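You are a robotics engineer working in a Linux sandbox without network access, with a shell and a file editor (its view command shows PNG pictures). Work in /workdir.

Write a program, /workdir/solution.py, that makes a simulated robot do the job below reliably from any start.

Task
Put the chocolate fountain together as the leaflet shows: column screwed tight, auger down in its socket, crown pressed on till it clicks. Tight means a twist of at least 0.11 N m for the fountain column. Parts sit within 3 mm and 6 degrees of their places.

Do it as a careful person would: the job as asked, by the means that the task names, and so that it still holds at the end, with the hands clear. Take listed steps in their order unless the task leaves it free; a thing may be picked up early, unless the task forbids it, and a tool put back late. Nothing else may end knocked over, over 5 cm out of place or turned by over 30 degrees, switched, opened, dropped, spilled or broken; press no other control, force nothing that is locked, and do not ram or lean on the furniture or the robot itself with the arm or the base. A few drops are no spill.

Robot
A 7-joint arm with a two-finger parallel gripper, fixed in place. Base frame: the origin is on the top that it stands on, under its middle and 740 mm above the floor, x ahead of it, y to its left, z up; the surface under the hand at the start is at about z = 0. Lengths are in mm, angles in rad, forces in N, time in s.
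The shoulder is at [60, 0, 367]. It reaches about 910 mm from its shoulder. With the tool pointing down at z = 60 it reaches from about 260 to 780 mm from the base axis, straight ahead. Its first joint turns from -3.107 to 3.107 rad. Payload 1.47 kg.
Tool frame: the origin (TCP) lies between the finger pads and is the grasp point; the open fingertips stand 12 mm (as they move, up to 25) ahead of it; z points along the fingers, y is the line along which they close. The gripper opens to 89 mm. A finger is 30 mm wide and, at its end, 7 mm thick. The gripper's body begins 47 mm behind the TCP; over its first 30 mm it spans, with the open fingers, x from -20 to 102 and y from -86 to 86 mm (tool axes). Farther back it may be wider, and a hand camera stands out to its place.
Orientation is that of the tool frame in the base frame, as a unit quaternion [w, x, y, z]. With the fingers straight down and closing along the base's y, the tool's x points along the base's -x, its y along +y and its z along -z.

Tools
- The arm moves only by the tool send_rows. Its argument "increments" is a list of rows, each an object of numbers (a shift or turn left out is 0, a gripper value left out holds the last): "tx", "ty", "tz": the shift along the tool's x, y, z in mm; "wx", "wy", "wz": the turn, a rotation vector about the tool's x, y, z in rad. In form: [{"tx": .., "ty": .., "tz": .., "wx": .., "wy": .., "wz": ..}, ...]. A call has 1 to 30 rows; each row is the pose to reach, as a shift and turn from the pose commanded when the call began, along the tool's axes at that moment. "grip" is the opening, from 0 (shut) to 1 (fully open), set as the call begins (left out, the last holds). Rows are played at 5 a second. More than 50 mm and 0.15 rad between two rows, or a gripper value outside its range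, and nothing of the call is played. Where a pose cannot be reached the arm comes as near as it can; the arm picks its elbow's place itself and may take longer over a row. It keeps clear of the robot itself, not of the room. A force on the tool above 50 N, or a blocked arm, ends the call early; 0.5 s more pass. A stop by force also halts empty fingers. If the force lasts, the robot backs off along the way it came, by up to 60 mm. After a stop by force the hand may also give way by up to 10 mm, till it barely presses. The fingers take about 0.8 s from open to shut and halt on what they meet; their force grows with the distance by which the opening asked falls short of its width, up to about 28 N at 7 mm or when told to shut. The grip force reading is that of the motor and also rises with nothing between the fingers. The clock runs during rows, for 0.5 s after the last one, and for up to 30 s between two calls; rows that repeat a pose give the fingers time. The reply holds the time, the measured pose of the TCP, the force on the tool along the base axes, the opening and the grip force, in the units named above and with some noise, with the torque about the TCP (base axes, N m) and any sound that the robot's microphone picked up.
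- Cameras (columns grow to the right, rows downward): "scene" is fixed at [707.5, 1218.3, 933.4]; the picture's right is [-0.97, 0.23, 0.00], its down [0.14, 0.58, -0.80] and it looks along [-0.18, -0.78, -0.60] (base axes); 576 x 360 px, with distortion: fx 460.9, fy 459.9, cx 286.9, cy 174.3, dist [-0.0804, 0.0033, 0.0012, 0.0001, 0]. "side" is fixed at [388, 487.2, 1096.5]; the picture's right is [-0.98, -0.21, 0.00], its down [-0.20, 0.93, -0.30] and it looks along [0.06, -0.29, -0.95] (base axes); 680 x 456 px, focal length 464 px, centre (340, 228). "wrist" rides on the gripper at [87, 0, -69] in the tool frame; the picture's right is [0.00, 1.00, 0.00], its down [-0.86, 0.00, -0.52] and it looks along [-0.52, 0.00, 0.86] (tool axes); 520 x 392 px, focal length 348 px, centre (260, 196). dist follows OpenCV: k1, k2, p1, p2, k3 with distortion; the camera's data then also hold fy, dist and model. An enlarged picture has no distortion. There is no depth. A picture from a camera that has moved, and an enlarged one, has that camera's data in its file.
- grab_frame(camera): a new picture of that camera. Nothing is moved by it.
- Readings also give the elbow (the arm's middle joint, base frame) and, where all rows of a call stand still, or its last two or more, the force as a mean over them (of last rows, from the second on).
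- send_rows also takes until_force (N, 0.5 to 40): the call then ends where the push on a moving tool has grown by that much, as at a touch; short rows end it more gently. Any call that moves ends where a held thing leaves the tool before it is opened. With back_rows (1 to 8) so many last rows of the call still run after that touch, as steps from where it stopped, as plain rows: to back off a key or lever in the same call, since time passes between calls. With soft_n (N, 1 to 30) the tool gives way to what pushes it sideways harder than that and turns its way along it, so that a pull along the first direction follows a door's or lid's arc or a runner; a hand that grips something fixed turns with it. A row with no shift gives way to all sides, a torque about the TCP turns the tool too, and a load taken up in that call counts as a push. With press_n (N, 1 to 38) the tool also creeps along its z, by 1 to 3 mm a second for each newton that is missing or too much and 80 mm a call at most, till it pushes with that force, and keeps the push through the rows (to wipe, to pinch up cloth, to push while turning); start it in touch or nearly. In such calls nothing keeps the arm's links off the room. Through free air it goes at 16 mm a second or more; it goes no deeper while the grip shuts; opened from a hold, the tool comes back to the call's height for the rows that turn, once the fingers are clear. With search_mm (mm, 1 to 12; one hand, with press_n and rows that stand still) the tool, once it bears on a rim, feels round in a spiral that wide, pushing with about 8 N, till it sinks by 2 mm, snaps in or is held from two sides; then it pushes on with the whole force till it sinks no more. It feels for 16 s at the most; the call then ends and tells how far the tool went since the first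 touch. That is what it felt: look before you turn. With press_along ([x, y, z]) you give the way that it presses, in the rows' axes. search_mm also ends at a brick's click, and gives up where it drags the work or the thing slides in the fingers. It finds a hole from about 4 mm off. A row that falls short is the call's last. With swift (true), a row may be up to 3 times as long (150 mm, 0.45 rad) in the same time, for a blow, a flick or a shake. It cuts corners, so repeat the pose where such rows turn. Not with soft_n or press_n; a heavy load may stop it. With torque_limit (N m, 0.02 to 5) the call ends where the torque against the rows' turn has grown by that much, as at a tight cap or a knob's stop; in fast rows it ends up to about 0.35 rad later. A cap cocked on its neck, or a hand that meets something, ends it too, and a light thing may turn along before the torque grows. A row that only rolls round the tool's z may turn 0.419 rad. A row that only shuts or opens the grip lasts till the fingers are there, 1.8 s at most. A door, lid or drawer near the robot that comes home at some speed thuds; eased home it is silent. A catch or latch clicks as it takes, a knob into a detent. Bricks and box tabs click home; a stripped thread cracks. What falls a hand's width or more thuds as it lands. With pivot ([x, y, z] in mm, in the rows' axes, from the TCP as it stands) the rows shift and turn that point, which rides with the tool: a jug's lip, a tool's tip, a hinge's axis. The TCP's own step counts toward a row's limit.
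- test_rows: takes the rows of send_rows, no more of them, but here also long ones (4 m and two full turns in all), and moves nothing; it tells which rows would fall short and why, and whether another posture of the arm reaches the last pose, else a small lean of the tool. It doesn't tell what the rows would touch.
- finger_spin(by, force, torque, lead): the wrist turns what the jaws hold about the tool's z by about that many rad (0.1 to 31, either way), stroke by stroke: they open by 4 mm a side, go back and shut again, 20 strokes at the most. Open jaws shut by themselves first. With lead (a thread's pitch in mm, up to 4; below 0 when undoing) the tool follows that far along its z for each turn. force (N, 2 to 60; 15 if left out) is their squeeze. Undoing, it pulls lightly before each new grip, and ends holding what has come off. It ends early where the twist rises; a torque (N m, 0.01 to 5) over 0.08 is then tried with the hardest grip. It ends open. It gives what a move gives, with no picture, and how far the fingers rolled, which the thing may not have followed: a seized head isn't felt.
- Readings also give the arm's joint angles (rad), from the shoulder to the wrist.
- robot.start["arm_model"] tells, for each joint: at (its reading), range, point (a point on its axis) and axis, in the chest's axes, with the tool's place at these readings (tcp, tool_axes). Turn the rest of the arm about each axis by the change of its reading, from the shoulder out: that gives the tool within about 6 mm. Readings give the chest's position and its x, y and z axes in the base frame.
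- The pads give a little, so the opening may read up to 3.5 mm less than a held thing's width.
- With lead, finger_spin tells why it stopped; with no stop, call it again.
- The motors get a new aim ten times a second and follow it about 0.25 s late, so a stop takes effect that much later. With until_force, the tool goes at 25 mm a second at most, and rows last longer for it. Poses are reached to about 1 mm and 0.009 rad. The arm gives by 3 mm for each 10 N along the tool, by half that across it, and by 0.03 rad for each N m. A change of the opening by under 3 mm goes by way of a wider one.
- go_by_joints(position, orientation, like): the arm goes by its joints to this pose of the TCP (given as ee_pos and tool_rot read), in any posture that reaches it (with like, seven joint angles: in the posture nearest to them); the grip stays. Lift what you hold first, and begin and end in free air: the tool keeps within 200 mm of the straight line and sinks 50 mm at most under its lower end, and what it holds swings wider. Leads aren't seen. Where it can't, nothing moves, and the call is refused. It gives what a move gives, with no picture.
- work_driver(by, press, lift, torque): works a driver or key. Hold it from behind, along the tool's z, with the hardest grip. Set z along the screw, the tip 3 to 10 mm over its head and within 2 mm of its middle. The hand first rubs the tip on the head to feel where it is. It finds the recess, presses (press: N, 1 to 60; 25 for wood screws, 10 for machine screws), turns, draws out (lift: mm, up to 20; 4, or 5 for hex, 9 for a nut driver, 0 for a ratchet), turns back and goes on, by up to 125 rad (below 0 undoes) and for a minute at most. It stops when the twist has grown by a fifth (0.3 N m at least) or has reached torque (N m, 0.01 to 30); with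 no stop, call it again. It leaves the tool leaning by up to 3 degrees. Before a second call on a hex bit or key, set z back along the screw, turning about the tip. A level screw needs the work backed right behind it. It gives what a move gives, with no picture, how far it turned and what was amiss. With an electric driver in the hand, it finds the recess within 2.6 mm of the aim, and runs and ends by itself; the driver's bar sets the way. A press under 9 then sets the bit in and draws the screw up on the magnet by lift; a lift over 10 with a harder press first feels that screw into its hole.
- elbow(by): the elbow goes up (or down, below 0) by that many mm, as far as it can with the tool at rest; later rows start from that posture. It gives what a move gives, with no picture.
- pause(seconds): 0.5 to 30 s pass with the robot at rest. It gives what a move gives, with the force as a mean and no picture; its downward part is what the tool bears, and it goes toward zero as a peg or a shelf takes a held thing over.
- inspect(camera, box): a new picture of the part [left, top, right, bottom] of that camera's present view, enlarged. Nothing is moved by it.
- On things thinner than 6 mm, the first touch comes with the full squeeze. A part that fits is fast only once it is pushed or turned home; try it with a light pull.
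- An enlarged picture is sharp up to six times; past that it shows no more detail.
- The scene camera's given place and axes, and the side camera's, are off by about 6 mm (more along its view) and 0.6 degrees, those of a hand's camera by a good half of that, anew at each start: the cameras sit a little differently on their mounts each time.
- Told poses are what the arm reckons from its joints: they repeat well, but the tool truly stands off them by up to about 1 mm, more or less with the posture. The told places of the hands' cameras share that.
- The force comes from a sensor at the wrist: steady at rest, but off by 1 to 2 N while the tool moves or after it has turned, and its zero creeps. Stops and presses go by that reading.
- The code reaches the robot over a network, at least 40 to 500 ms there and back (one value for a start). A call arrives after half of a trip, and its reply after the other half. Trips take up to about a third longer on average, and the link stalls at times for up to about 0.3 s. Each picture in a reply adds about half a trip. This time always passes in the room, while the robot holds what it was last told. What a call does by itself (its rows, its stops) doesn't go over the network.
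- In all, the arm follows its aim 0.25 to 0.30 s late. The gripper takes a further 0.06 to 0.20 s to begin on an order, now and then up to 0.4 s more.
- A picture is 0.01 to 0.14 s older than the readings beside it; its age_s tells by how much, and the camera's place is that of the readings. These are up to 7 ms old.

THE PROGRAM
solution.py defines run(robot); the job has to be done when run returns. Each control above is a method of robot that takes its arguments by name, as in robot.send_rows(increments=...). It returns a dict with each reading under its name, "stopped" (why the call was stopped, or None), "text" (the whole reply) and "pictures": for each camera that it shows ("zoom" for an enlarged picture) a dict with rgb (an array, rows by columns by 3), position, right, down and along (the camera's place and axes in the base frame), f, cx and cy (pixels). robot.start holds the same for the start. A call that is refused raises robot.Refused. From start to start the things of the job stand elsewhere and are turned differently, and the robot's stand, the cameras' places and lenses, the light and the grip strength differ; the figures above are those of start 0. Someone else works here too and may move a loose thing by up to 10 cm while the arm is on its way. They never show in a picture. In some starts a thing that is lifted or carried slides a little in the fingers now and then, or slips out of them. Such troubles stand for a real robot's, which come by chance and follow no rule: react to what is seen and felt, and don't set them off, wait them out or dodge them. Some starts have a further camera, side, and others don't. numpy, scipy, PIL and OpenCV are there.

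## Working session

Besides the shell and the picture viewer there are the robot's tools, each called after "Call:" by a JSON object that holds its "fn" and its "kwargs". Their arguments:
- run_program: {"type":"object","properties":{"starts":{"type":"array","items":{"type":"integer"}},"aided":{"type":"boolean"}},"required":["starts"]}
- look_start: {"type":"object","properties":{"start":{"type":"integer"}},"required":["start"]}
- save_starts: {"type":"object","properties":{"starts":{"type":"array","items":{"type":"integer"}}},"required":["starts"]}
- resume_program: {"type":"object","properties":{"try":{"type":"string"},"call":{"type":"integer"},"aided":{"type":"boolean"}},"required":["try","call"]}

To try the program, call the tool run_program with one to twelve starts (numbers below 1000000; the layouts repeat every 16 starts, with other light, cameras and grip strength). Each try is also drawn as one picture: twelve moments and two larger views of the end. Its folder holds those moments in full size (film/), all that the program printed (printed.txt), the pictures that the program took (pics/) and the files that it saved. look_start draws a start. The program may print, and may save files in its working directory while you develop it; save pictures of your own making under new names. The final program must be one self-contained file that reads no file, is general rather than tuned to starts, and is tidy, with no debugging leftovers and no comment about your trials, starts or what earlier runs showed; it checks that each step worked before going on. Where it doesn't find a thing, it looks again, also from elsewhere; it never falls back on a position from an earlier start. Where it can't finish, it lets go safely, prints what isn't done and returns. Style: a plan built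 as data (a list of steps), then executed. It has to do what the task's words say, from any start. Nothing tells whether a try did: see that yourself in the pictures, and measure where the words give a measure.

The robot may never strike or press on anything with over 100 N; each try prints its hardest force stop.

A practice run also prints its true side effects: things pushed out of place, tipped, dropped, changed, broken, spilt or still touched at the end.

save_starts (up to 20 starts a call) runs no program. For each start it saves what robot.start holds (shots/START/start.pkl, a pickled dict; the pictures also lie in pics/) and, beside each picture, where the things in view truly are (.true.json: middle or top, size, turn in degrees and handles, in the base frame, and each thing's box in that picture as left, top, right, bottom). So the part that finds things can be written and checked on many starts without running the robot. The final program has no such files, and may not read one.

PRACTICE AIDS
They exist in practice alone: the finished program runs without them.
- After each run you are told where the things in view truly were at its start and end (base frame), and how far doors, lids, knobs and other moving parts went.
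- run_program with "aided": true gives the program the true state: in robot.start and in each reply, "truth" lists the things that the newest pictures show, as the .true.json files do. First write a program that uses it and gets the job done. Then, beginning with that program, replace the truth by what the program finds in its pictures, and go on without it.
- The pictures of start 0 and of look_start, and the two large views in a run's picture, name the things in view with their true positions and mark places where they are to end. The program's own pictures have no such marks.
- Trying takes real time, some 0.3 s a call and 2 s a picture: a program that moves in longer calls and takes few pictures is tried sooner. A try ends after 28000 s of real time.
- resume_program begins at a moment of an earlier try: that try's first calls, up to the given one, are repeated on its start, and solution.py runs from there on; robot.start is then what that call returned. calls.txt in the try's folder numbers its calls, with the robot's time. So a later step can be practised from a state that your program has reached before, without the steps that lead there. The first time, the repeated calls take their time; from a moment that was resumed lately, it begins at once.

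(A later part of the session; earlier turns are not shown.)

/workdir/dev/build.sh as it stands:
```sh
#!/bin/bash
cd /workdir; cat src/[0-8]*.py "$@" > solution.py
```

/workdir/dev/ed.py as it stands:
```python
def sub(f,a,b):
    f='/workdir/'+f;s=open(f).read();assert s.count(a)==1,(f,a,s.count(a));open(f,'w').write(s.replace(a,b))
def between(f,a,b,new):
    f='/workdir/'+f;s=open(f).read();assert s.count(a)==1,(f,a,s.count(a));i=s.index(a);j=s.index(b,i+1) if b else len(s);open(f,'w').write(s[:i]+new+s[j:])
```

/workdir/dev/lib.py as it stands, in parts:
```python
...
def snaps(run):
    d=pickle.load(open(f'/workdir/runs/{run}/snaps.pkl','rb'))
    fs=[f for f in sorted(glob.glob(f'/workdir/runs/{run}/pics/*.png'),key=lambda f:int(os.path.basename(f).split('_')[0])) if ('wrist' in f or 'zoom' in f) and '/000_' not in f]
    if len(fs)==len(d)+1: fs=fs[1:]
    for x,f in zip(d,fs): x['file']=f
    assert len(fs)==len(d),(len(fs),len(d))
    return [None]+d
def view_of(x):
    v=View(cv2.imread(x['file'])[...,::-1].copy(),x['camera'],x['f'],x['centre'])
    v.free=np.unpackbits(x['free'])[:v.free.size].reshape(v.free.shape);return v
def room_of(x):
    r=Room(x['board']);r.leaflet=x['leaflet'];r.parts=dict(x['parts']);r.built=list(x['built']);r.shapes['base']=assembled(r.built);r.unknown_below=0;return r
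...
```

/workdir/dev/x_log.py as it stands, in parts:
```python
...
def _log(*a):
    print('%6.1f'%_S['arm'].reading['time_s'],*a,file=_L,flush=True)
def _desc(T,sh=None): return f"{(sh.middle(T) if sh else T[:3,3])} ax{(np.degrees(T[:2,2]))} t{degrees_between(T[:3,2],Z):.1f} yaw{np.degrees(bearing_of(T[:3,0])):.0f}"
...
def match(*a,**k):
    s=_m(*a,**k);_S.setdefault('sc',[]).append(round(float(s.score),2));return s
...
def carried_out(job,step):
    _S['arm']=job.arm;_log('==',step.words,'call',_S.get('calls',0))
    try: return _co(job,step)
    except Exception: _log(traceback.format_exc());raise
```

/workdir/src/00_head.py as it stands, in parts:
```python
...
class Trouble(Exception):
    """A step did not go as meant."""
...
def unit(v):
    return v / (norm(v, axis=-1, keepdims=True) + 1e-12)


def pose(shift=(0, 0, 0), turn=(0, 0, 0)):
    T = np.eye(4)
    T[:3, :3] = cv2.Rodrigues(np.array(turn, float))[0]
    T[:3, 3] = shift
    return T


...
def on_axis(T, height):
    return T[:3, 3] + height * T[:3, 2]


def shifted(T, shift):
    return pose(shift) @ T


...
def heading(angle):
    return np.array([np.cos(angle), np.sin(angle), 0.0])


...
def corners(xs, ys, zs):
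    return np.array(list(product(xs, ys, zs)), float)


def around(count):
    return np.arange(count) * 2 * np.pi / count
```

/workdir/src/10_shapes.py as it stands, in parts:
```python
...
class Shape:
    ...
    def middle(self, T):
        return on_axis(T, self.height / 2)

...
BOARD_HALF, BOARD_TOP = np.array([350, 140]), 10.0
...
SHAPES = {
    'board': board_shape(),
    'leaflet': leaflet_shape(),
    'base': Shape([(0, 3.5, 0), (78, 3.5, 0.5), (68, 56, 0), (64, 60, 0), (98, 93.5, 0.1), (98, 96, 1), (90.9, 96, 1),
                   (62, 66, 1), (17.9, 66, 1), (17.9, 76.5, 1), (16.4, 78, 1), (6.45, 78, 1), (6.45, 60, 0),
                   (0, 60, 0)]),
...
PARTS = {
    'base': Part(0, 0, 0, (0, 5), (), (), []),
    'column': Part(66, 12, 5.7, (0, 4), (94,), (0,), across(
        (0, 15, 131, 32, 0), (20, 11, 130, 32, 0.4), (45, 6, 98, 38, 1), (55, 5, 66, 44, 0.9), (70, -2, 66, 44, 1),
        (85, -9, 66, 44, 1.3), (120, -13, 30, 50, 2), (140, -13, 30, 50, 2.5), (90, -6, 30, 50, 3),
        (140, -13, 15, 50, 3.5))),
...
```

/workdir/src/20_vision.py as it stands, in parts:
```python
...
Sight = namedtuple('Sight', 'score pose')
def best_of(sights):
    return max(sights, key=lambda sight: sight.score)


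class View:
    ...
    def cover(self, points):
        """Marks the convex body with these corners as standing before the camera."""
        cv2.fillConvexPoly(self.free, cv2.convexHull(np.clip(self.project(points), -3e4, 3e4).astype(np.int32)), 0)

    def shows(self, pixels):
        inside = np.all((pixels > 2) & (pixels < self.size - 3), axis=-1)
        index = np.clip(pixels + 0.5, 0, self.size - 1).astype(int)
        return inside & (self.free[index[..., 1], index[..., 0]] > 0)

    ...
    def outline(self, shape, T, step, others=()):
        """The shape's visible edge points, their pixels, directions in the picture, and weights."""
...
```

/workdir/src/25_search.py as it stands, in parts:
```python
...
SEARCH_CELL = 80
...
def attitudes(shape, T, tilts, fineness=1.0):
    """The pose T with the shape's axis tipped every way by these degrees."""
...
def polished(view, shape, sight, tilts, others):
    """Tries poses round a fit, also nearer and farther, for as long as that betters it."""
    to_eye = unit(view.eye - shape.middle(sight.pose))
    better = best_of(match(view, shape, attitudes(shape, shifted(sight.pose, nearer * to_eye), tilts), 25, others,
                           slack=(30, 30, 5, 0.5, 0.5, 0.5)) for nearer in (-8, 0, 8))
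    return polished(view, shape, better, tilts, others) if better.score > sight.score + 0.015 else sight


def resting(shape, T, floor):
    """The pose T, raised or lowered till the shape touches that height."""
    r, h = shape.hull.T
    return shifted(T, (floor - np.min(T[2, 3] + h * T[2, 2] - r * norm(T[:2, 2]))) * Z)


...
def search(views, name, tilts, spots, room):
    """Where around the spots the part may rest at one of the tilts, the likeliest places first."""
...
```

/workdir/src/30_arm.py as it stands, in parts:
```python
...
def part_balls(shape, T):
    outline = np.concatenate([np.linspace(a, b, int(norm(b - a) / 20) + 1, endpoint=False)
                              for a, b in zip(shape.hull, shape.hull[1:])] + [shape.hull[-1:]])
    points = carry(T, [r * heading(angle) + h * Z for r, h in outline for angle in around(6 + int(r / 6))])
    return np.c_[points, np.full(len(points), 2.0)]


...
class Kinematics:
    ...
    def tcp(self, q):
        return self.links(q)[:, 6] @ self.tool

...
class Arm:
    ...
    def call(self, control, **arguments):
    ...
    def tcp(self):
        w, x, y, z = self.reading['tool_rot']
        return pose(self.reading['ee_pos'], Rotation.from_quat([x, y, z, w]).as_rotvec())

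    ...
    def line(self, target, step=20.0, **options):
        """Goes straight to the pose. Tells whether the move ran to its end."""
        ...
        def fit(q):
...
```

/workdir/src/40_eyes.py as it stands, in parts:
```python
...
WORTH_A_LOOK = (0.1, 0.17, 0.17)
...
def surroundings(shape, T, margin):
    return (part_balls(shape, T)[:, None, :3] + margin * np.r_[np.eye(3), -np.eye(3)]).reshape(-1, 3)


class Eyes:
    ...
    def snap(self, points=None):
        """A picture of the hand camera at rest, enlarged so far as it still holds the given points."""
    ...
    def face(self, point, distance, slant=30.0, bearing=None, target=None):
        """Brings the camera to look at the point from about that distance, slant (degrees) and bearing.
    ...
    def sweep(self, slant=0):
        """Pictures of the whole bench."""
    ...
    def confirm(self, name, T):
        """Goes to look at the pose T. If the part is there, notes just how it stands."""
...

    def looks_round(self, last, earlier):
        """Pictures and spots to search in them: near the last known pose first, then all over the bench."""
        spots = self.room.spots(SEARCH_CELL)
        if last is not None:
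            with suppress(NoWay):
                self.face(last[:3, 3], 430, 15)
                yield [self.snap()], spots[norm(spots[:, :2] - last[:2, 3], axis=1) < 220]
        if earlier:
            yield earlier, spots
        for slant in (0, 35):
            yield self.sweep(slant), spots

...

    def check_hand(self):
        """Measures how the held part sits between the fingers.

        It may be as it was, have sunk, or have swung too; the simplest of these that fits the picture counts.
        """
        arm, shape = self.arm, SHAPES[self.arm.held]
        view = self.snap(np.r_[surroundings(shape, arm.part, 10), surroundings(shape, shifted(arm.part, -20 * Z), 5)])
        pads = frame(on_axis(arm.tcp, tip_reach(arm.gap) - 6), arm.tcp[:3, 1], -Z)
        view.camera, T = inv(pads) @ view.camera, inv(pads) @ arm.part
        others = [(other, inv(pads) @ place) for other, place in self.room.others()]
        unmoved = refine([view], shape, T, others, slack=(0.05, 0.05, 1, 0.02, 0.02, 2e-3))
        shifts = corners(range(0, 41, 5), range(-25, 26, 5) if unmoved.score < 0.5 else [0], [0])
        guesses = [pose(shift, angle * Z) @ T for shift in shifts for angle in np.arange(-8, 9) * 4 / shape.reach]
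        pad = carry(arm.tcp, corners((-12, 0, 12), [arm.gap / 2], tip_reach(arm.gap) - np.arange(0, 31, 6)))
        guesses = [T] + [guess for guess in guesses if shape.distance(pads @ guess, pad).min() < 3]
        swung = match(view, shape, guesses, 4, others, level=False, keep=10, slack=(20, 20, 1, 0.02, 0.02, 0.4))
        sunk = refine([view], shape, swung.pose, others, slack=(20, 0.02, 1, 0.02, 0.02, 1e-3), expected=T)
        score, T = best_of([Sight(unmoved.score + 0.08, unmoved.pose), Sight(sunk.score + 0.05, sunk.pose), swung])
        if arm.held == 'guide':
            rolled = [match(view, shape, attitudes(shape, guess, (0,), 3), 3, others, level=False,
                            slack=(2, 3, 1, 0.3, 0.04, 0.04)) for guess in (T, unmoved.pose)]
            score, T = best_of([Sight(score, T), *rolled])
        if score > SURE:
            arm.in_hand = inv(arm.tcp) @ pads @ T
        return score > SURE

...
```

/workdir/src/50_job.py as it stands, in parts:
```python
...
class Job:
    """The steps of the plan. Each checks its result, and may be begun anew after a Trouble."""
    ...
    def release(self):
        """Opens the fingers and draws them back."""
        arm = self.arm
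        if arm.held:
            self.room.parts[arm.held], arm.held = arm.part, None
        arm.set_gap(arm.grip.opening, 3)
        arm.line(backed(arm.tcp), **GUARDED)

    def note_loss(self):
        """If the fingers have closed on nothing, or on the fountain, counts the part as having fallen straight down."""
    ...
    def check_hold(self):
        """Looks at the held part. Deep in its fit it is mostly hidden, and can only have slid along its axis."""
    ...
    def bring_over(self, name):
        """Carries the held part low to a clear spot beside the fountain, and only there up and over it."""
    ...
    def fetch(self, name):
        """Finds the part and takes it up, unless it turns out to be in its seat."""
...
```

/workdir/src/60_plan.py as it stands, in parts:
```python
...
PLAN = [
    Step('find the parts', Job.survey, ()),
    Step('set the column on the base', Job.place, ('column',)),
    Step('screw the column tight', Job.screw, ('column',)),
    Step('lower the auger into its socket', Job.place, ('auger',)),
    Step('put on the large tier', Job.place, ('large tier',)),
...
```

```bash
cd /workdir && cp -r src /workdir/dev/src_043 && cd dev && python3 - <<'F'
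from ed import *
s=open('/workdir/src/25_search.py').read().rstrip('\n')+'''


def search_bowl(view, name, spot, room):
    """The part's likeliest pose round that spot of the base's bowl, where it may lie at any tilt."""
    shape, others = SHAPES[name], room.others(name)
    for other, T in others:
        for pixel in view.outline(other, T, 1)[1]:
            view.cover_pixels(pixel + corners((-2, 2), (-2, 2), [0])[:, :2])
    rough = SHAPES['lying auger'] if name == 'auger' else shape
    tilts = range(66, 115, 8) if shape.height > 100 else range(0, 181, 12)
    guesses = attitudes(rough, pose(spot - shape.height / 2 * Z), tilts, 0.8 if rough is shape else 1.3)
    fits = [match(view, rough, guesses[first::4], 80, others, slack=(30, 30, 5, 0.5, 0.5, 0.5)) for first in range(4)]
    return best_of(polished(view, shape, Sight(0.0, fit.pose), (0, 180), others) for fit in fits)


'''
open('/workdir/src/25_search.py','w').write(s)
sub('src/25_search.py','''        for pixel in view.outline(other, T, 1)[1]:
            view.cover_pixels(pixel + corners((-2, 2), (-2, 2), [0])[:, :2])
''','''        for pixel in view.outline(other, T, 1)[1].round().astype(int):
            cv2.circle(view.free, pixel, 2, 0, cv2.FILLED)
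''')
between('src/40_eyes.py','    def looks_round(self, last, earlier):','    def check_hand(self):','''    def in_bowl(self, name):
        """Poses in which the part may have come to lie in the base's bowl."""
        base = self.room.parts['base']
        for bearing in around(3):
            spot = on_axis(base, 105) + 55 * heading(bearing)
            self.face(spot, 380, 32, bearing)
            sight = search_bowl(self.snap(surroundings(SHAPES['base'], base, 60)), name, spot, self.room)
            if sight.score > 0.25:
                yield sight.pose

    def on_bench(self, name, views, spots):
        """Poses in which the part may rest round those spots of the bench."""
        for tilts in filter(None, (PARTS[name].tilts[:2], PARTS[name].fallen)):
            sights = zip(search(views, name, tilts, spots, self.room), WORTH_A_LOOK)
            yield from (sight.pose for sight, least in sights if sight.score > least)

    def candidates(self, name, last, earlier):
        """Poses in which a lost part may be: near its last known pose first, then all over the bench."""
        spots = self.room.spots(SEARCH_CELL)
        if last is not None:
            with suppress(NoWay):
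                self.face(last[:3, 3], 430, 15)
                yield from self.on_bench(name, [self.snap()], spots[norm(spots[:, :2] - last[:2, 3], axis=1) < 220])
        yield from self.on_bench(name, earlier or self.sweep(), spots)
        if name != 'base':
            with suppress(NoWay):
                yield from self.in_bowl(name)
        yield from self.on_bench(name, self.sweep(35), spots)

    def find(self, name, earlier=()):
        """Makes sure of where the part is, and searches for it if it is not where it was."""
        room, last = self.room, self.room.parts.get(name)
        if last is not None and self.confirm(name, last):
            return
        room.parts.pop(name, None)
        known_below = room.unknown_below
        room.unknown_below = max(known_below, room.shapes[name].height + BOARD_TOP)
        try:
            if not any(self.confirm(name, T) for T in self.candidates(name, last, earlier)):
                raise Trouble(f'the {name} is nowhere to be seen')
        finally:
            room.unknown_below = known_below
            if last is not None:
                room.parts.setdefault(name, last)

''')
F
cat > x_exp3.py <<'F'


# ---- experiments: drop parts over the bowl
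_sb=search_bowl
def search_bowl(view,name,*a):
    t=time.process_time();r=_sb(view,name,*a);_log(f' bowl#{_S["n"]}',name,'%.2f'%r.score,_desc(r.pose,SHAPES[name]),'%.0fs'%(time.process_time()-t));return r
def dropit(job,name):
    arm,room=job.arm,job.room
    job.fetch(name);job.check_hold();job.bring_over(name);job.note_loss()
    off={'column':55,'auger':50,'large tier':75,'medium tier':70,'small tier':60,'crown':60,'guide':60}[name]
    arm.line(shifted(arm.tcp,-off*unit(arm.tcp[:3,3]*[1,1,0])))
    if name=='auger': arm.line(shifted(arm.tcp,-120*Z))
    job.release();room.parts[name]=resting(SHAPES[name],room.parts[name],10);_log('DROPPED',name,'call',_S['calls'])
    arm.call('pause',seconds=2);r=arm.call('grab_frame',camera='scene')
    print('dropped',[(t['name'],t['centre'],t['tilt']) for t in r.get('truth',[]) if all(w in t['name'] for w in name.split()) and ('guide' in t['name'])==(name=='guide')])
def run(robot):
    job=Job(robot)
    for step in PLAN:
        if step.action is Job.place:
            name=step.arguments[0];k=int(job.room.board[1,3]>0)
            if k or name!='column':
                try: dropit(job,name)
                except Trouble as e: print('drop',name,e)
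        if not carried_out(job,step):
            print('FAILED',step.words);carried_out(job,PLAN[-1])
            if 'column' in step.arguments: return
ATTEMPTS=4
F
cd .. && dev/build.sh dev/x_log.py dev/x_exp3.py && python3 -c "import solution" && echo ok; awk 'length>120{print FILENAME": "FNR}' src/*.py; cd dev; cat > t34.py <<'F'
from lib import *
S=snaps('041_start50008');x=S[7]
for name in ('auger','column','large tier','crown','guide'):
    v=view_of(x);r=room_of(x);t=time.time()
    s=search_bowl(v,name,on_axis(r.parts['base'],105)+55*X,r);print(name,s.score,SHAPES[name].middle(s.pose),time.time()-t)
F
python3 t34.py
```

```text
ok
auger 0.09627757497508498 [ 528.68 -113.68  106.53] 5.6657795906066895
column 0.311193914438119 [ 608.71 -243.73  112.26] 4.410237073898315
large tier 0.17674132442309665 [614.2  -88.27 118.89] 3.9869070053100586
crown 0.5084102351966233 [ 618.83 -135.23  121.64] 3.560122489929199
guide 0.5065982054953313 [ 613.29 -127.47  113.98] 5.517166614532471
```

```bash
cd /workdir/dev && python3 - <<'F'
from ed import *
between('src/25_search.py','def search_bowl(',None,'''def search_bowl(view, name, spot, room):
    """The part's likeliest pose round that spot of the base's bowl, where it may lie at any tilt."""
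    shape, others = SHAPES[name], room.others(name)
    for other, T in room.others(name, 'base'):
        view.cover(part_balls(other, T)[:, :3])
    for pixel in view.outline(room.shapes['base'], room.parts['base'], 1)[1].round().astype(int):
        cv2.circle(view.free, pixel, 2, 0, cv2.FILLED)
    rough = SHAPES['lying auger'] if name == 'auger' else shape
    tilts = range(66, 115, 8) if shape.height > 100 else range(0, 181, 12)
    guesses = attitudes(rough, pose(spot - shape.height / 2 * Z), tilts, 0.8 if rough is shape else 1.3)
    sights = []
    for first in range(5):
        T = match(view, rough, guesses[first::5], 60, others, slack=(30, 30, 5, 0.5, 0.5, 0.5)).pose
        score, T = polished(view, shape, Sight(0.0, T), (0, 180), others)
        sights.append(Sight(score * view.shows(view.outline(shape, T, 5)[1]).mean() ** 0.5, T))
    return best_of(sights)


''')
F
python3 t34.py; cd .. && dev/build.sh dev/x_log.py dev/x_exp3.py && python3 -c "import solution" && echo ok
```

```text
auger 0.14193105183172253 [ 504.08 -113.39  102.33] 9.318523168563843
column 0.2979793438085929 [ 584.14 -202.34  113.47] 5.434094190597534
large tier 0.32165823464423887 [ 584.94 -137.43  116.67] 4.868901014328003
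crown 0.5094733533692323 [ 602.12 -104.59  109.47] 4.034448862075806
guide 0.5153158551374654 [ 610.31 -127.83  123.16] 6.346073150634766
ok
```

Call:
{"fn": "run_program", "kwargs": {"starts": [160,164,165,171], "aided": true}}

```text
start 160: the program ran to its end; ended at 2332 s after 1150 calls; force stops 0; side effects: fountain guide on the floor; fountain medium was dropped, not set down; fountain large was dropped, not set down; fountain crown was dropped, not set down; fountain small was dropped, not set down; picture: runs/044_start160/film.png
truly, at the start (base frame, mm): fountain base middle [445.0, 120.0, 58.0], turned -135.0 degrees; fountain auger middle [633.0, 166.0, 110.0], turned -135.0 degrees; large fountain tier middle [653.0, 402.0, 28.0], turned -40.0 degrees; medium fountain tier middle [542.0, -22.0, 25.0], turned 135.0 degrees; small fountain tier middle [219.0, 75.0, 22.0], turned 138.0 degrees; auger guide middle [244.0, -108.0, 26.0], turned -91.0 degrees; fountain column middle [332.0, -136.0, 93.0], turned 27.0 degrees; fountain crown middle [458.0, 320.0, 20.0], turned -69.0 degrees
truly, at the end (base frame, mm): fountain base middle [445.0, 120.0, 58.0], turned -135.0 degrees; fountain auger middle [445.0, 120.0, 170.0], turned -80.0 degrees; large fountain tier middle [446.0, 121.0, 136.0], turned 83.0 degrees; medium fountain tier middle [392.0, 98.0, 127.0], turned 99.0 degrees; small fountain tier middle [295.0, 298.0, 14.0], turned 151.0 degrees; auger guide middle [-64.0, 366.0, -724.0], turned 50.0 degrees; fountain column middle [445.0, 120.0, 159.0], turned -91.0 degrees; fountain crown middle [145.0, 23.0, 24.0], turned -37.0 degrees
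dropped [('fountain column', [477.0, 132.0, 117.0], 85)]
dropped [('fountain auger', [279.0, -11.0, 21.0], 90)]
Trying to lower the auger into its socket: the fingers met something on their way to the auger.
Trying to lower the auger into its socket: the fingers met something on their way to the auger.
Trying to lower the auger into its socket: the fingers met something on their way to the auger.
dropped [('large fountain tier', [326.0, 95.0, 35.0], 162)]
Trying to put on the large tier: the large tier does not show where it should be held.
dropped [('medium fountain tier', [391.0, 103.0, 128.0], 68)]
Trying to put on the medium tier: there is no free way for the arm.
Trying to put on the medium tier: there is no free way for the arm.
Trying to put on the medium tier: there is no free way for the arm.
Trying to put on the medium tier: there is no free way for the arm.
FAILED put on the medium tier
dropped [('small fountain tier', [280.0, 136.0, 25.0], 126)]
Trying to put on the small tier: there is no free way for the arm.
Trying to put on the small tier: there is no free way for the arm.
Trying to put on the small tier: there is no free way for the arm.
Trying to put on the small tier: the small tier has to be put down and gripped anew.
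FAILED put on the small tier
dropped [('fountain crown', [145.0, 23.0, 24.0], 71)]
Trying to set the crown on the column: there is no free way for the arm.
Trying to set the crown on the column: there is no free way for the arm.
Trying to set the crown on the column: there is no free way for the arm.
Trying to set the crown on the column: there is no free way for the arm.
FAILED set the crown on the column
Trying to press the crown till it clicks: there is no free way for the arm.
Trying to press the crown till it clicks: there is no free way for the arm.
Trying to press the crown till it clicks: there is no free way for the arm.
Trying to press the crown till it clicks: there is no free way for the arm.
FAILED press the crown till it clicks
dropped [('auger guide', [-64.0, 366.0, -724.0], 0)]
Trying to put on the auger guide: there is no free way for the arm.
Trying to put on the auger guide: the guide is nowhere to be seen.
Trying to put on the auger guide: there is no free way for the arm.
Trying to put on the auger guide: the guide is no longer where it was seen.
FAILED put on the auger guide

start 164: the program ran to its end; ended at 3724 s after 1774 calls; force stops 0; side effects: fountain small was dropped, not set down; fountain crown was dropped, not set down; fountain large was dropped, not set down; fountain medium was dropped, not set down; picture: runs/044_start164/film.png
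truly, at the start (base frame, mm): fountain base middle [400.0, -230.0, 58.0], turned 180.0 degrees; fountain auger middle [565.0, -330.0, 110.0], turned 180.0 degrees; large fountain tier middle [704.0, -184.0, 28.0], turned -146.0 degrees; medium fountain tier middle [202.0, -339.0, 26.0], turned 95.0 degrees; small fountain tier middle [59.0, -349.0, 24.0], turned 112.0 degrees; auger guide middle [169.0, -239.0, 26.0], turned -96.0 degrees; fountain column middle [454.0, -374.0, 93.0], turned 159.0 degrees; fountain crown middle [239.0, -145.0, 25.0], turned -118.0 degrees; red work board middle [400.0, -255.0, 20.0], turned 180.0 degrees
truly, at the end (base frame, mm): fountain base middle [400.0, -230.0, 58.0], turned 180.0 degrees; fountain auger middle [251.0, -277.0, 21.0], turned -100.0 degrees; large fountain tier middle [481.0, 24.0, 18.0], turned -88.0 degrees; medium fountain tier middle [401.0, -230.0, 170.0], turned 157.0 degrees; small fountain tier middle [220.0, -338.0, 24.0], turned -106.0 degrees; auger guide middle [580.0, -196.0, 26.0], turned -150.0 degrees; fountain column middle [400.0, -230.0, 159.0], turned -171.0 degrees; fountain crown middle [360.0, -217.0, 102.0], turned -123.0 degrees
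[356.0, -206.0, 176.0], 0)]
Trying to lower the auger into its socket: the auger is nowhere to be seen.
Trying to lower the auger into its socket: the auger is nowhere to be seen.
Trying to lower the auger into its socket: the auger is nowhere to be seen.
Trying to lower the auger into its socket: the auger is nowhere to be seen.
FAILED lower the auger into its socket
dropped [('large fountain tier', [202.0, -154.0, 44.0], 134)]
Trying to put on the large tier: the large tier is no longer where it was seen.
Trying to put on the large tier: the large tier is nowhere to be seen.
Trying to put on the large tier: the large tier is no longer where it was seen.
Trying to put on the large tier: the large tier has to be put down and gripped anew.
FAILED put on the large tier
dropped [('medium fountain tier', [350.0, -205.0, 128.0], 67)]
Trying to put on the medium tier: there is no free way for the arm.
Trying to put on the medium tier: there is no free way for the arm.
dropped [('small fountain tier', [346.0, -198.0, 100.0], 134)]
Trying to put on the small tier: there is no free way for the arm.
Trying to put on the small tier: there is no free way for the arm.
Trying to put on the small tier: there is no free way for the arm.
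Trying to put on the small tier: the small tier has to be put down and gripped anew.
FAILED put on the small tier
dropped [('fountain crown', [360.0, -217.0, 102.0], 87)]
Trying to set the crown on the column: the crown is no longer where it was seen.
Trying to set the crown on the column: the fingers closed to 0 mm, not on the 41 mm of the crown.
Trying to set the crown on the column: the crown is no longer where it was seen.
Trying to set the crown on the column: the crown is no longer where it was seen.
FAILED set the crown on the column
Trying to press the crown till it clicks: there is no free way for the arm.
Trying to press the crown till it clicks: there is no free way for the arm.
Trying to press the crown till it clicks: there is no free way for the arm.
Trying to press the crown till it clicks: there is no free way for the arm.
FAILED press the crown till it clicks
dropped [('auger guide', [303.0, -159.0, 26.0], 0)]
Trying to put on the auger guide: the guide stays -6 mm above its seat.
Trying to put on the auger guide: the guide stays -5 mm above its seat.
Trying to put on the auger guide: the guide stays -5 mm above its seat.
Trying to put on the auger guide: the guide stays -4 mm above its seat.
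FAILED put on the auger guide

start 165: the program ran to its end; ended at 692 s after 330 calls; force stops 0; side effects: none; picture: runs/044_start165/film.png
truly, at the start (base frame, mm): fountain base middle [350.0, 280.0, 58.0], turned 0.0 degrees; fountain auger middle [185.0, 380.0, 110.0], turned 0.0 degrees; large fountain tier middle [78.0, 378.0, 28.0], turned 157.0 degrees; medium fountain tier middle [641.0, 471.0, 22.0], turned -71.0 degrees; small fountain tier middle [672.0, 297.0, 24.0], turned -98.0 degrees; auger guide middle [394.0, 494.0, 16.0], turned -136.0 degrees; fountain column middle [529.0, 438.0, 93.0], turned 105.0 degrees; fountain crown middle [314.0, 128.0, 15.0], turned 2.0 degrees; red work board middle [350.0, 305.0, 20.0], turned 0.0 degrees
truly, at the end (base frame, mm): fountain base middle [350.0, 280.0, 58.0], turned 0.0 degrees; fountain auger middle [185.0, 380.0, 110.0], turned 0.0 degrees; large fountain tier middle [78.0, 378.0, 28.0], turned 157.0 degrees; medium fountain tier middle [641.0, 471.0, 22.0], turned -71.0 degrees; small fountain tier middle [672.0, 297.0, 24.0], turned -98.0 degrees; auger guide middle [394.0, 494.0, 16.0], turned -136.0 degrees; fountain column middle [325.0, 257.0, 161.0], turned -180.0 degrees; fountain crown middle [314.0, 128.0, 15.0], turned 2.0 degrees
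dropped [('fountain column', [325.0, 257.0, 161.0], 6)]
Trying to set the column on the base: there is no free way for the arm.
Trying to set the column on the base: the column is nowhere to be seen.
Trying to set the column on the base: the column is nowhere to be seen.
Trying to set the column on the base: the column is nowhere to be seen.
FAILED set the column on the base

start 171: the program ran to its end; ended at 2051 s after 1025 calls; force stops 0; side effects: fountain large was dropped, not set down; fountain small was dropped, not set down; fountain medium was dropped, not set down; fountain crown was dropped, not set down; picture: runs/044_start171/film.png
truly, at the start (base frame, mm): fountain base middle [438.0, -283.0, 58.0], turned 179.0 degrees; fountain auger middle [601.0, -386.0, 110.0], turned 179.0 degrees; large fountain tier middle [724.0, -329.0, 28.0], turned 99.0 degrees; medium fountain tier middle [117.0, -451.0, 22.0], turned -180.0 degrees; small fountain tier middle [276.0, -130.0, 19.0], turned 81.0 degrees; auger guide middle [154.0, -227.0, 26.0], turned 179.0 degrees; fountain column middle [259.0, -320.0, 93.0], turned 85.0 degrees; fountain crown middle [670.0, -191.0, 25.0], turned 152.0 degrees; red work board middle [438.0, -307.0, 20.0], turned 179.0 degrees
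truly, at the end (base frame, mm): fountain base middle [439.0, -282.0, 58.0], turned 178.0 degrees; fountain auger middle [439.0, -282.0, 170.0], turned -67.0 degrees; large fountain tier middle [439.0, -282.0, 136.0], turned -18.0 degrees; medium fountain tier middle [278.0, -276.0, 26.0], turned -59.0 degrees; small fountain tier middle [387.0, -246.0, 100.0], turned 67.0 degrees; auger guide middle [439.0, -282.0, 268.0], turned 178.0 degrees; fountain column middle [439.0, -282.0, 159.0], turned 83.0 degrees; fountain crown middle [439.0, -282.0, 244.0], turned 102.0 degrees
dropped [('fountain auger', [264.0, -248.0, 21.0], 90)]
Trying to lower the auger into its socket: the auger has to be put down and gripped anew.
dropped [('large fountain tier', [327.0, -228.0, 39.0], 146)]
Trying to put on the large tier: the large tier does not show where it should be held.
dropped [('medium fountain tier', [382.0, -246.0, 151.0], 41)]
Trying to put on the medium tier: the medium tier is nowhere to be seen.
Trying to put on the medium tier: there is no free way for the arm.
Trying to put on the medium tier: there is no free way for the arm.
Trying to put on the medium tier: there is no free way for the arm.
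FAILED put on the medium tier
dropped [('small fountain tier', [390.0, -248.0, 100.0], 125)]
Trying to put on the small tier: there is no free way for the arm.
Trying to put on the small tier: there is no free way for the arm.
Trying to put on the small tier: there is no free way for the arm.
Trying to put on the small tier: there is no free way for the arm.
FAILED put on the small tier
dropped [('fountain crown', [381.0, -246.0, 145.0], 32)]
Trying to set the crown on the column: there is no free way for the arm.
dropped [('auger guide', [335.0, -223.0, 26.0], 180)]
Trying to put on the auger guide: the guide has to be put down and gripped anew.
Trying to put on the auger guide: the guide has to be put down and gripped anew.
```

```bash
cd /workdir && for r in 160 165 171; do echo == $r; grep -E "DROPPED|bowl#|spot#.* 0\.[3-9]|picked|set_down" runs/044_start$r/log.txt | grep -v " base " | awk '/DROPPED/{p=1} p' | awk '/DROPPED/{n=0} {n++} n<=9' | cut -c1-112; done
```

```text
== 160
 141.2 DROPPED column call 68
 149.4  spot#18 column 0.08 [379.4  91.9  92.6] ax[ 0.9 -1.1] t1.4 yaw15 d [-12.2 -13.    0. ]
 199.6  spot#28 column 0.06 [638.4 363.1  92.6] ax[1.2 0.7] t1.4 yaw-0 d [10.  -2.9  5.1]
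 225.1  bowl#30 column 0.66 [477.  132.3 115.6] ax[54.6 16.8] t85.0 yaw-62 3s
 232.6  spot#31 column 0.71 [475.2 132.1 116.1] ax[54.6 16.7] t85.5 yaw-63 d [-1.8 -0.2  0.5]
 240.1  spot#32 column 0.52 [476.8 131.7 116.8] ax[54.5 17. ] t84.9 yaw-62 d [ 1.6 -0.4  0.7]
 247.8  spot#33 column 0.59 [476.6 131.9 116.5] ax[54.5 16.8] t85.0 yaw-62 d [-0.2  0.2 -0.3]
 255.4  picked column None lean 55 gap 42.4
 309.6  spot#43 column 0.71 [445.  119.8 164.3] ax[-0.1  0. ] t0.1 yaw-135 d [-0.4 -0.2 -0.1]
 463.1 DROPPED auger call 223
 495.4  spot#58 auger 0.53 [278.2 -10.8  21.4] ax[  7.3 -56.8] t89.6 yaw-171 d [0.1 0.5 0.4]
 516.9  spot#62 auger 0.57 [278.4 -11.1  20.9] ax[  7.3 -56.8] t90.0 yaw8 d [ 0.3 -0.4 -0.5]
 548.1  spot#65 auger 0.54 [278.4 -10.7  21.4] ax[  7.2 -56.8] t89.7 yaw-171 d [0.  0.4 0.5]
 570.5  spot#69 auger 0.58 [278.7 -11.1  21. ] ax[  7.2 -56.8] t90.1 yaw8 d [ 0.2 -0.4 -0.4]
 591.2  spot#71 auger 0.56 [278.6 -12.2  22.5] ax[  7.2 -56.8] t88.9 yaw-169 d [-0.1 -1.   1.5]
 613.0  spot#75 auger 0.58 [279.4 -12.   20.9] ax[  7.2 -56.8] t90.0 yaw6 d [ 0.8  0.2 -1.5]
 635.8  spot#77 auger 0.53 [279.1 -10.6  21.7] ax[  7.6 -56.8] t89.4 yaw-170 d [-0.3  1.4  0.8]
 655.4  spot#80 auger 0.58 [279.1 -12.4  22.4] ax[  7.  -56.8] t91.3 yaw12 d [ 0.  -1.9  0.6]
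 788.1 DROPPED large tier call 409
 821.2  spot#100 large tier 0.59 [325.   94.1  34. ] ax[17.3  2.4] t162.2 yaw-0 d [ 1.4 -1.2  2.2]
 825.7  spot#101 large tier 0.55 [325.9  94.8  34.9] ax[17.7  2.6] t161.8 yaw-0 d [0.9 0.6 0.9]
 835.7  spot#102 large tier 0.50 [326.   94.9  34.6] ax[17.7  2.6] t161.8 yaw-0 d [ 0.1  0.2 -0.2]
 843.1  picked large tier None lean -179 gap 7.3
 868.5  set_down large tier [377.2 -68.1  27.5] ax[0. 0.] t0.0 yaw0
 895.6  spot#107 large tier 0.68 [ 338.7 -118.7   27.5] ax[-0.2 -0.4] t0.5 yaw-0 d [ 0.4 -0.   2.4]
 900.6  spot#108 large tier 0.75 [ 338.6 -119.6   27.6] ax[0.1 0.2] t0.2 yaw0 d [-0.2 -0.9  0. ]
 909.1  spot#109 large tier 0.59 [ 338.5 -119.5   27.3] ax[-0.2 -0. ] t0.2 yaw-0 d [-0.1  0.1 -0.3]
1036.9 DROPPED medium tier call 563
1113.3  spot#136 medium tier 0.17 [629.6 166.3  29.2] ax[-3.7  1.5] t4.0 yaw-1 d [0.  0.1 0.3]
1121.2  bowl#137 medium tier 0.48 [443.1 121.4 114.5] ax[ 1.1 -0.1] t178.9 yaw39 4s
1133.6  bowl#139 medium tier 0.49 [467.9 149.  107.4] ax[-44.5  -3.1] t51.2 yaw-19 5s
1142.5  spot#140 medium tier 0.43 [460.  132.1 107.5] ax[-38.3 -12.8] t44.8 yaw-14 d [ -7.9 -16.9   0.1]
1149.6  bowl#141 medium tier 0.53 [473.   67.9  89.7] ax[-27.5  41.4] t60.1 yaw19 6s
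1158.5  spot#142 medium tier 0.51 [472.4  87.2  89.7] ax[-27.1  26.4] t41.3 yaw16 d [-0.6 19.3  0. ]
1163.8  spot#143 medium tier 0.66 [485.4 116.5  50.3] ax[-24.5  18.2] t32.2 yaw4 d [ 13.   29.3 -39.4]
1168.8  spot#144 medium tier 0.65 [476.4 135.6  50.4] ax[-8.8 14.3] t17.1 yaw-5 d [-9.  19.1  0. ]
1216.3 DROPPED small tier call 654
1225.5  spot#150 small tier 0.74 [395.2 101.5  46.6] ax[36.  -8.2] t40.1 yaw-11 d [ 9.  -5.4 22.5]
1232.4  spot#151 small tier 0.69 [419.4  63.3  49. ] ax[29.7 29.4] t46.8 yaw-6 d [ 24.2 -38.2   2.3]
1239.7  spot#152 small tier 0.53 [405.7  80.8  30.6] ax[-15.1 -19.7] t154.4 yaw-2 d [-13.6  17.5 -18.3]
1247.1  spot#153 small tier 0.37 [411.3  80.3  40. ] ax[ 8.2 23.6] t25.9 yaw-2 d [ 5.6 -0.5  9.3]
1271.4  spot#157 small tier 0.09 [521.8  69.3  24.9] ax[-2.6 -3.1] t175.9 yaw-0 d [-31.1  -9.4   0.8]
1280.6  spot#159 small tier 0.67 [279.7 135.4  24.9] ax[ 42.6 -18.7] t125.7 yaw12 d [-4.7  5.1 -0.3]
1287.4  spot#160 small tier 0.64 [280.6 136.   24.7] ax[ 42.8 -18.4] t125.5 yaw12 d [ 0.8  0.6 -0.1]
1294.3  spot#161 small tier 0.58 [280.2 135.5  24.7] ax[ 42.8 -18.4] t125.5 yaw12 d [-0.3 -0.5 -0. ]
1374.5 DROPPED crown call 737
1449.8  spot#172 crown 0.19 [508.3  50.3  35. ] ax[-35.   43.7] t77.7 yaw27 d [-24.  -16.    0.6]
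1551.5  bowl#187 crown 0.46 [421.  143.5 107.9] ax[-44.5  35.6] t96.1 yaw52 5s
1561.0  spot#188 crown 0.31 [404.3 150.8 107.9] ax[-26.9  28.4] t136.9 yaw47 d [-16.7   7.3   0. ]
1565.9  bowl#189 crown 0.37 [411.7 135.5 111.6] ax[-44.3 -31. ] t70.6 yaw-33 5s
1574.9  spot#190 crown 0.38 [426.7 135.  111.6] ax[-41.7 -37.9] t79.4 yaw-36 d [15.  -0.5  0. ]
1582.3  bowl#191 crown 0.27 [483.7 103.5 108.4] ax[ 54.1 -15.3] t101.0 yaw119 4s
1590.4  spot#192 crown 0.65 [483.3 119.9 108.4] ax[47.7 -2.2] t123.6 yaw150 d [-0.4 16.4  0. ]
1594.7  spot#193 crown 0.63 [483.4 115.9 108.4] ax[47.7 -7.8] t122.6 yaw148 d [ 0.1 -4.   0. ]
1659.4 DROPPED guide call 864
1719.2  spot#206 guide 0.27 [346.2 208.5  21.6] ax[-36.3  34. ] t119.7 yaw46 d [-5.3 -7.6  0.4]
1723.2  spot#207 guide 0.26 [316.7 175.6  21.4] ax[-29.9  37.3] t123.4 yaw29 d [-13.6 -16.5   0.3]
1786.1  spot#215 guide 0.30 [ 495.  -365.8   23. ] ax[-36.7  36.8] t114.9 yaw50 d [7.2 7.4 0.5]
1789.6  spot#216 guide 0.34 [ 522.3 -366.9   22.2] ax[-35.7  36. ] t117.7 yaw48 d [19.2 -8.3  0.5]
1794.0  spot#217 guide 0.31 [ 521.  -339.4   23. ] ax[-36.8  36.8] t114.8 yaw-10 d [8.3 8.9 1.2]
1805.1  bowl#218 guide 0.43 [483.5 109.4 119.1] ax[-43.8  30.8] t69.2 yaw75 10s
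1819.2  spot#219 guide 0.38 [485.6 125.6 119. ] ax[-54.2  11.7] t75.3 yaw139 d [ 2.1 16.2 -0. ]
1823.3  bowl#220 guide 0.58 [326.4 190.3  89.8] ax[ 38.6 -38.8] t72.9 yaw44 7s
== 165
 123.1 DROPPED column call 65
 147.2  spot#21 column 0.57 [360.5 287.   62.8] ax[36.7 34.5] t118.3 yaw-7 d [-69.3 -22.3  29.4]
 153.1  spot#22 column 0.32 [367.7 272.7  59.1] ax[28.6 48.9] t99.0 yaw-17 d [  7.2 -14.4  -3.7]
 239.6  bowl#35 column 0.22 [296.9 336.  119.3] ax[ 0.7 52.1] t65.5 yaw7 4s
 247.7  bowl#36 column 0.18 [348.4 372.3 115.1] ax[-38.5 -42.4] t91.9 yaw-44 3s
 256.3  bowl#37 column 0.19 [345.3 291.7 119.9] ax[26.5 44.6] t64.9 yaw-17 3s
 291.2  spot#44 column 0.17 [584.3 638.3  85.4] ax[-2.9 29.8] t31.6 yaw1 d [18.8 -4.1  0.8]
 412.9  bowl#63 column 0.27 [277.9 207.8  80.9] ax[-55.1   0.1] t74.0 yaw-4 4s
 421.3  spot#64 column 0.09 [267.5 230.7  81. ] ax[-56.3   0.9] t79.1 yaw-5 d [-10.4  22.9   0.1]
== 171
 344.4 DROPPED auger call 153
 387.2  spot#41 auger 0.52 [ 262.7 -246.7   21.6] ax[-56.  12.] t90.6 yaw-102 d [-13.5   3.8   2.7]
 408.2  spot#44 auger 0.62 [ 263.6 -247.1   21.6] ax[-56.1  11.8] t89.5 yaw-102 d [ 0.9 -0.4  0. ]
 417.4  spot#45 auger 0.66 [ 263.4 -247.3   21.5] ax[-56.1  11.7] t89.6 yaw-102 d [-0.2 -0.3 -0.1]
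 426.4  picked auger None lean -90 gap 22.3
 459.1  set_down auger [502.2 -48.7  11.5] ax[28.4 49.8] t90.1 yaw150
 475.2  spot#49 auger 0.52 [501.1 -46.   11.3] ax[28.5 49.7] t90.4 yaw150 d [-1.1  2.7 -0.2]
 485.5  spot#51 auger 0.52 [501.1 -46.2  11.2] ax[28.5 49.7] t89.8 yaw150 d [-0.1 -0.2 -0.1]
 494.6  spot#52 auger 0.55 [501.  -46.6  10.8] ax[28.5 49.7] t89.9 yaw150 d [-0.1 -0.3 -0.4]
 640.4 DROPPED large tier call 293
 663.3  spot#68 large tier 0.24 [ 326.6 -227.9   38.7] ax[-19.8  -2.9] t20.5 yaw-0 d [-8.2 12.4  0.3]
 678.3  spot#70 large tier 0.57 [ 328.2 -227.6   39.2] ax[ 30.6 -10.3] t145.7 yaw3 d [ 1.8 -1.9  3.9]
 684.0  spot#71 large tier 0.63 [ 327.3 -228.1   38.9] ax[ 30.7 -10.5] t145.5 yaw3 d [-0.8 -0.5 -0.3]
 693.9  spot#72 large tier 0.58 [ 327.1 -228.1   38.6] ax[ 30.6 -10.6] t145.6 yaw3 d [-0.2 -0.  -0.3]
 699.5  picked large tier None lean 180 gap 6.8
 723.1  set_down large tier [ 255.8 -364.7   27.5] ax[0. 0.] t0.0 yaw0
 750.2  spot#77 large tier 0.71 [ 205.  -378.5   27. ] ax[ 0. -0.] t0.0 yaw0 d [-0.9 -0.2  0.9]
 758.3  spot#78 large tier 0.71 [ 205.  -377.5   27.4] ax[ 0.  -0.2] t0.2 yaw0 d [0.1 0.9 0.3]
 896.5 DROPPED medium tier call 423
 919.0  spot#95 medium tier 0.23 [ 481.2 -102.    52. ] ax[ 0.6 49. ] t58.7 yaw-1 d [-22.6 -15.2  27.9]
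 973.4  spot#104 medium tier 0.13 [ 436.2 -384.5   62.9] ax[-24.5  51.4] t83.4 yaw28 d [  0.3 -14.9  35.6]
 978.7  bowl#105 medium tier 0.38 [ 453.2 -245.1  107.1] ax[ 12.1 -42.5] t50.6 yaw3 4s
 986.5  spot#106 medium tier 0.39 [ 435.  -227.1  107.2] ax[ 17.4 -50.2] t68.0 yaw11 d [-18.1  18.    0.1]
 992.3  bowl#107 medium tier 0.32 [ 408.5 -266.5  102.9] ax[ 38.8 -10.6] t135.4 yaw-2 5s
1001.4  spot#108 medium tier 0.35 [ 420.5 -262.2  102.9] ax[43.5  0.4] t130.5 yaw-2 d [12.   4.4 -0. ]
1008.8  bowl#109 medium tier 0.41 [ 478.  -263.4  122.6] ax[ 28.4 -49.3] t96.4 yaw35 5s
1018.9  spot#110 medium tier 0.31 [ 460.9 -253.7  122.3] ax[ 22.1 -51. ] t76.0 yaw13 d [-17.2   9.7  -0.3]
1152.1 DROPPED small tier call 550
1163.0  spot#126 small tier 0.69 [ 388.6 -260.4   46.8] ax[36.6  7.3] t40.7 yaw-21 d [  0.4 -11.4  22.8]
1169.2  spot#127 small tier 0.58 [ 394.1 -265.5   46.9] ax[21.5 19.8] t30.7 yaw-12 d [ 5.5 -5.1  0.1]
1178.6  spot#128 small tier 0.63 [ 403.1 -282.6   47.4] ax[38.4 -0.2] t42.0 yaw-21 d [  9.  -17.1   0.4]
1184.8  spot#129 small tier 0.34 [ 384.3 -303.8   47.5] ax[17.7 21.2] t28.8 yaw-13 d [-18.8 -21.3   0.2]
1221.1  spot#134 small tier 0.10 [ 408.  -393.5   49.5] ax[ 7.7 56.7] t93.6 yaw-8 d [-21.5   0.3  25.5]
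1227.5  spot#135 small tier 0.27 [ 285.  -278.8   29.9] ax[-21.6   0.6] t157.9 yaw5 d [18.   7.6  4.9]
1278.6  spot#143 small tier 0.31 [ 277.1 -275.    40.6] ax[ -2.6 -25.9] t27.1 yaw-4 d [ 0.8 -4.  21. ]
1309.1  bowl#147 small tier 0.20 [ 460.1 -297.2  122.2] ax[  5.3 -20.9] t157.9 yaw102 5s
1397.3 DROPPED crown call 666
1406.0  spot#156 crown 0.61 [ 381.6 -255.7   34.7] ax[ 40.5 -29.4] t60.8 yaw33 d [-7.  -7.2  9.7]
1517.5  spot#172 crown 0.34 [ 617.1 -485.2   24.9] ax[  1.7 -48.1] t57.2 yaw2 d [ -0.8 -25.3   2.7]
1540.2  bowl#175 crown 0.27 [ 506.1 -248.1   80.1] ax[36.6 35.7] t116.9 yaw-57 6s
1551.0  spot#176 crown 0.31 [ 501.9 -264.2   34.4] ax[-50.9 -10.6] t65.3 yaw-12 d [ -4.2 -16.1 -45.7]
1558.7  bowl#177 crown 0.55 [ 380.9 -246.9  142.6] ax[ 24.4 -18. ] t32.0 yaw5 5s
1568.0  spot#178 crown 0.82 [ 380.7 -246.8  143.8] ax[ 24.5 -17.8] t31.9 yaw5 d [-0.2  0.1  1.2]
1575.9  spot#179 crown 0.79 [ 380.7 -245.9  144.4] ax[ 24.4 -17.9] t31.8 yaw5 d [-0.   0.9  0.5]
1586.4  spot#180 crown 0.86 [ 380.5 -245.8  144.5] ax[ 24.5 -17.8] t31.9 yaw5 d [-0.3  0.1  0.2]
1748.7 DROPPED guide call 852
1781.7  spot#208 guide 0.33 [ 391.7 -252.2   29.3] ax[-18.7  16.5] t25.8 yaw88 d [ 2.2 -4.   3.8]
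1794.2  spot#210 guide 0.52 [ 334.7 -221.6   25.7] ax[0.1 1.4] t178.6 yaw1 d [ 0.3 -0.6 -0.8]
1801.8  spot#211 guide 0.48 [ 334.3 -222.9   26. ] ax[ 0.2 -0.2] t179.7 yaw-0 d [-0.4 -1.3  0.3]
1812.3  spot#212 guide 0.39 [ 337.6 -217.5   26.3] ax[-0.1  0.4] t179.6 yaw-45 d [3.3 5.3 0.3]
1821.1  picked guide None lean -150 gap 51.6
1853.4  set_down guide [ 215.5 -363.5   31.4] ax[48.5 -3.3] t122.0 yaw101
1889.2  spot#220 guide 0.56 [ 220.2 -361.8   31.4] ax[47.3 -8.2] t123.1 yaw159 d [4.7 1.7 0. ]
1894.8  spot#221 guide 0.69 [ 218.6 -360.9   29.7] ax[44.1 -8.6] t128.3 yaw104 d [-1.5  1.  -1.7]
```

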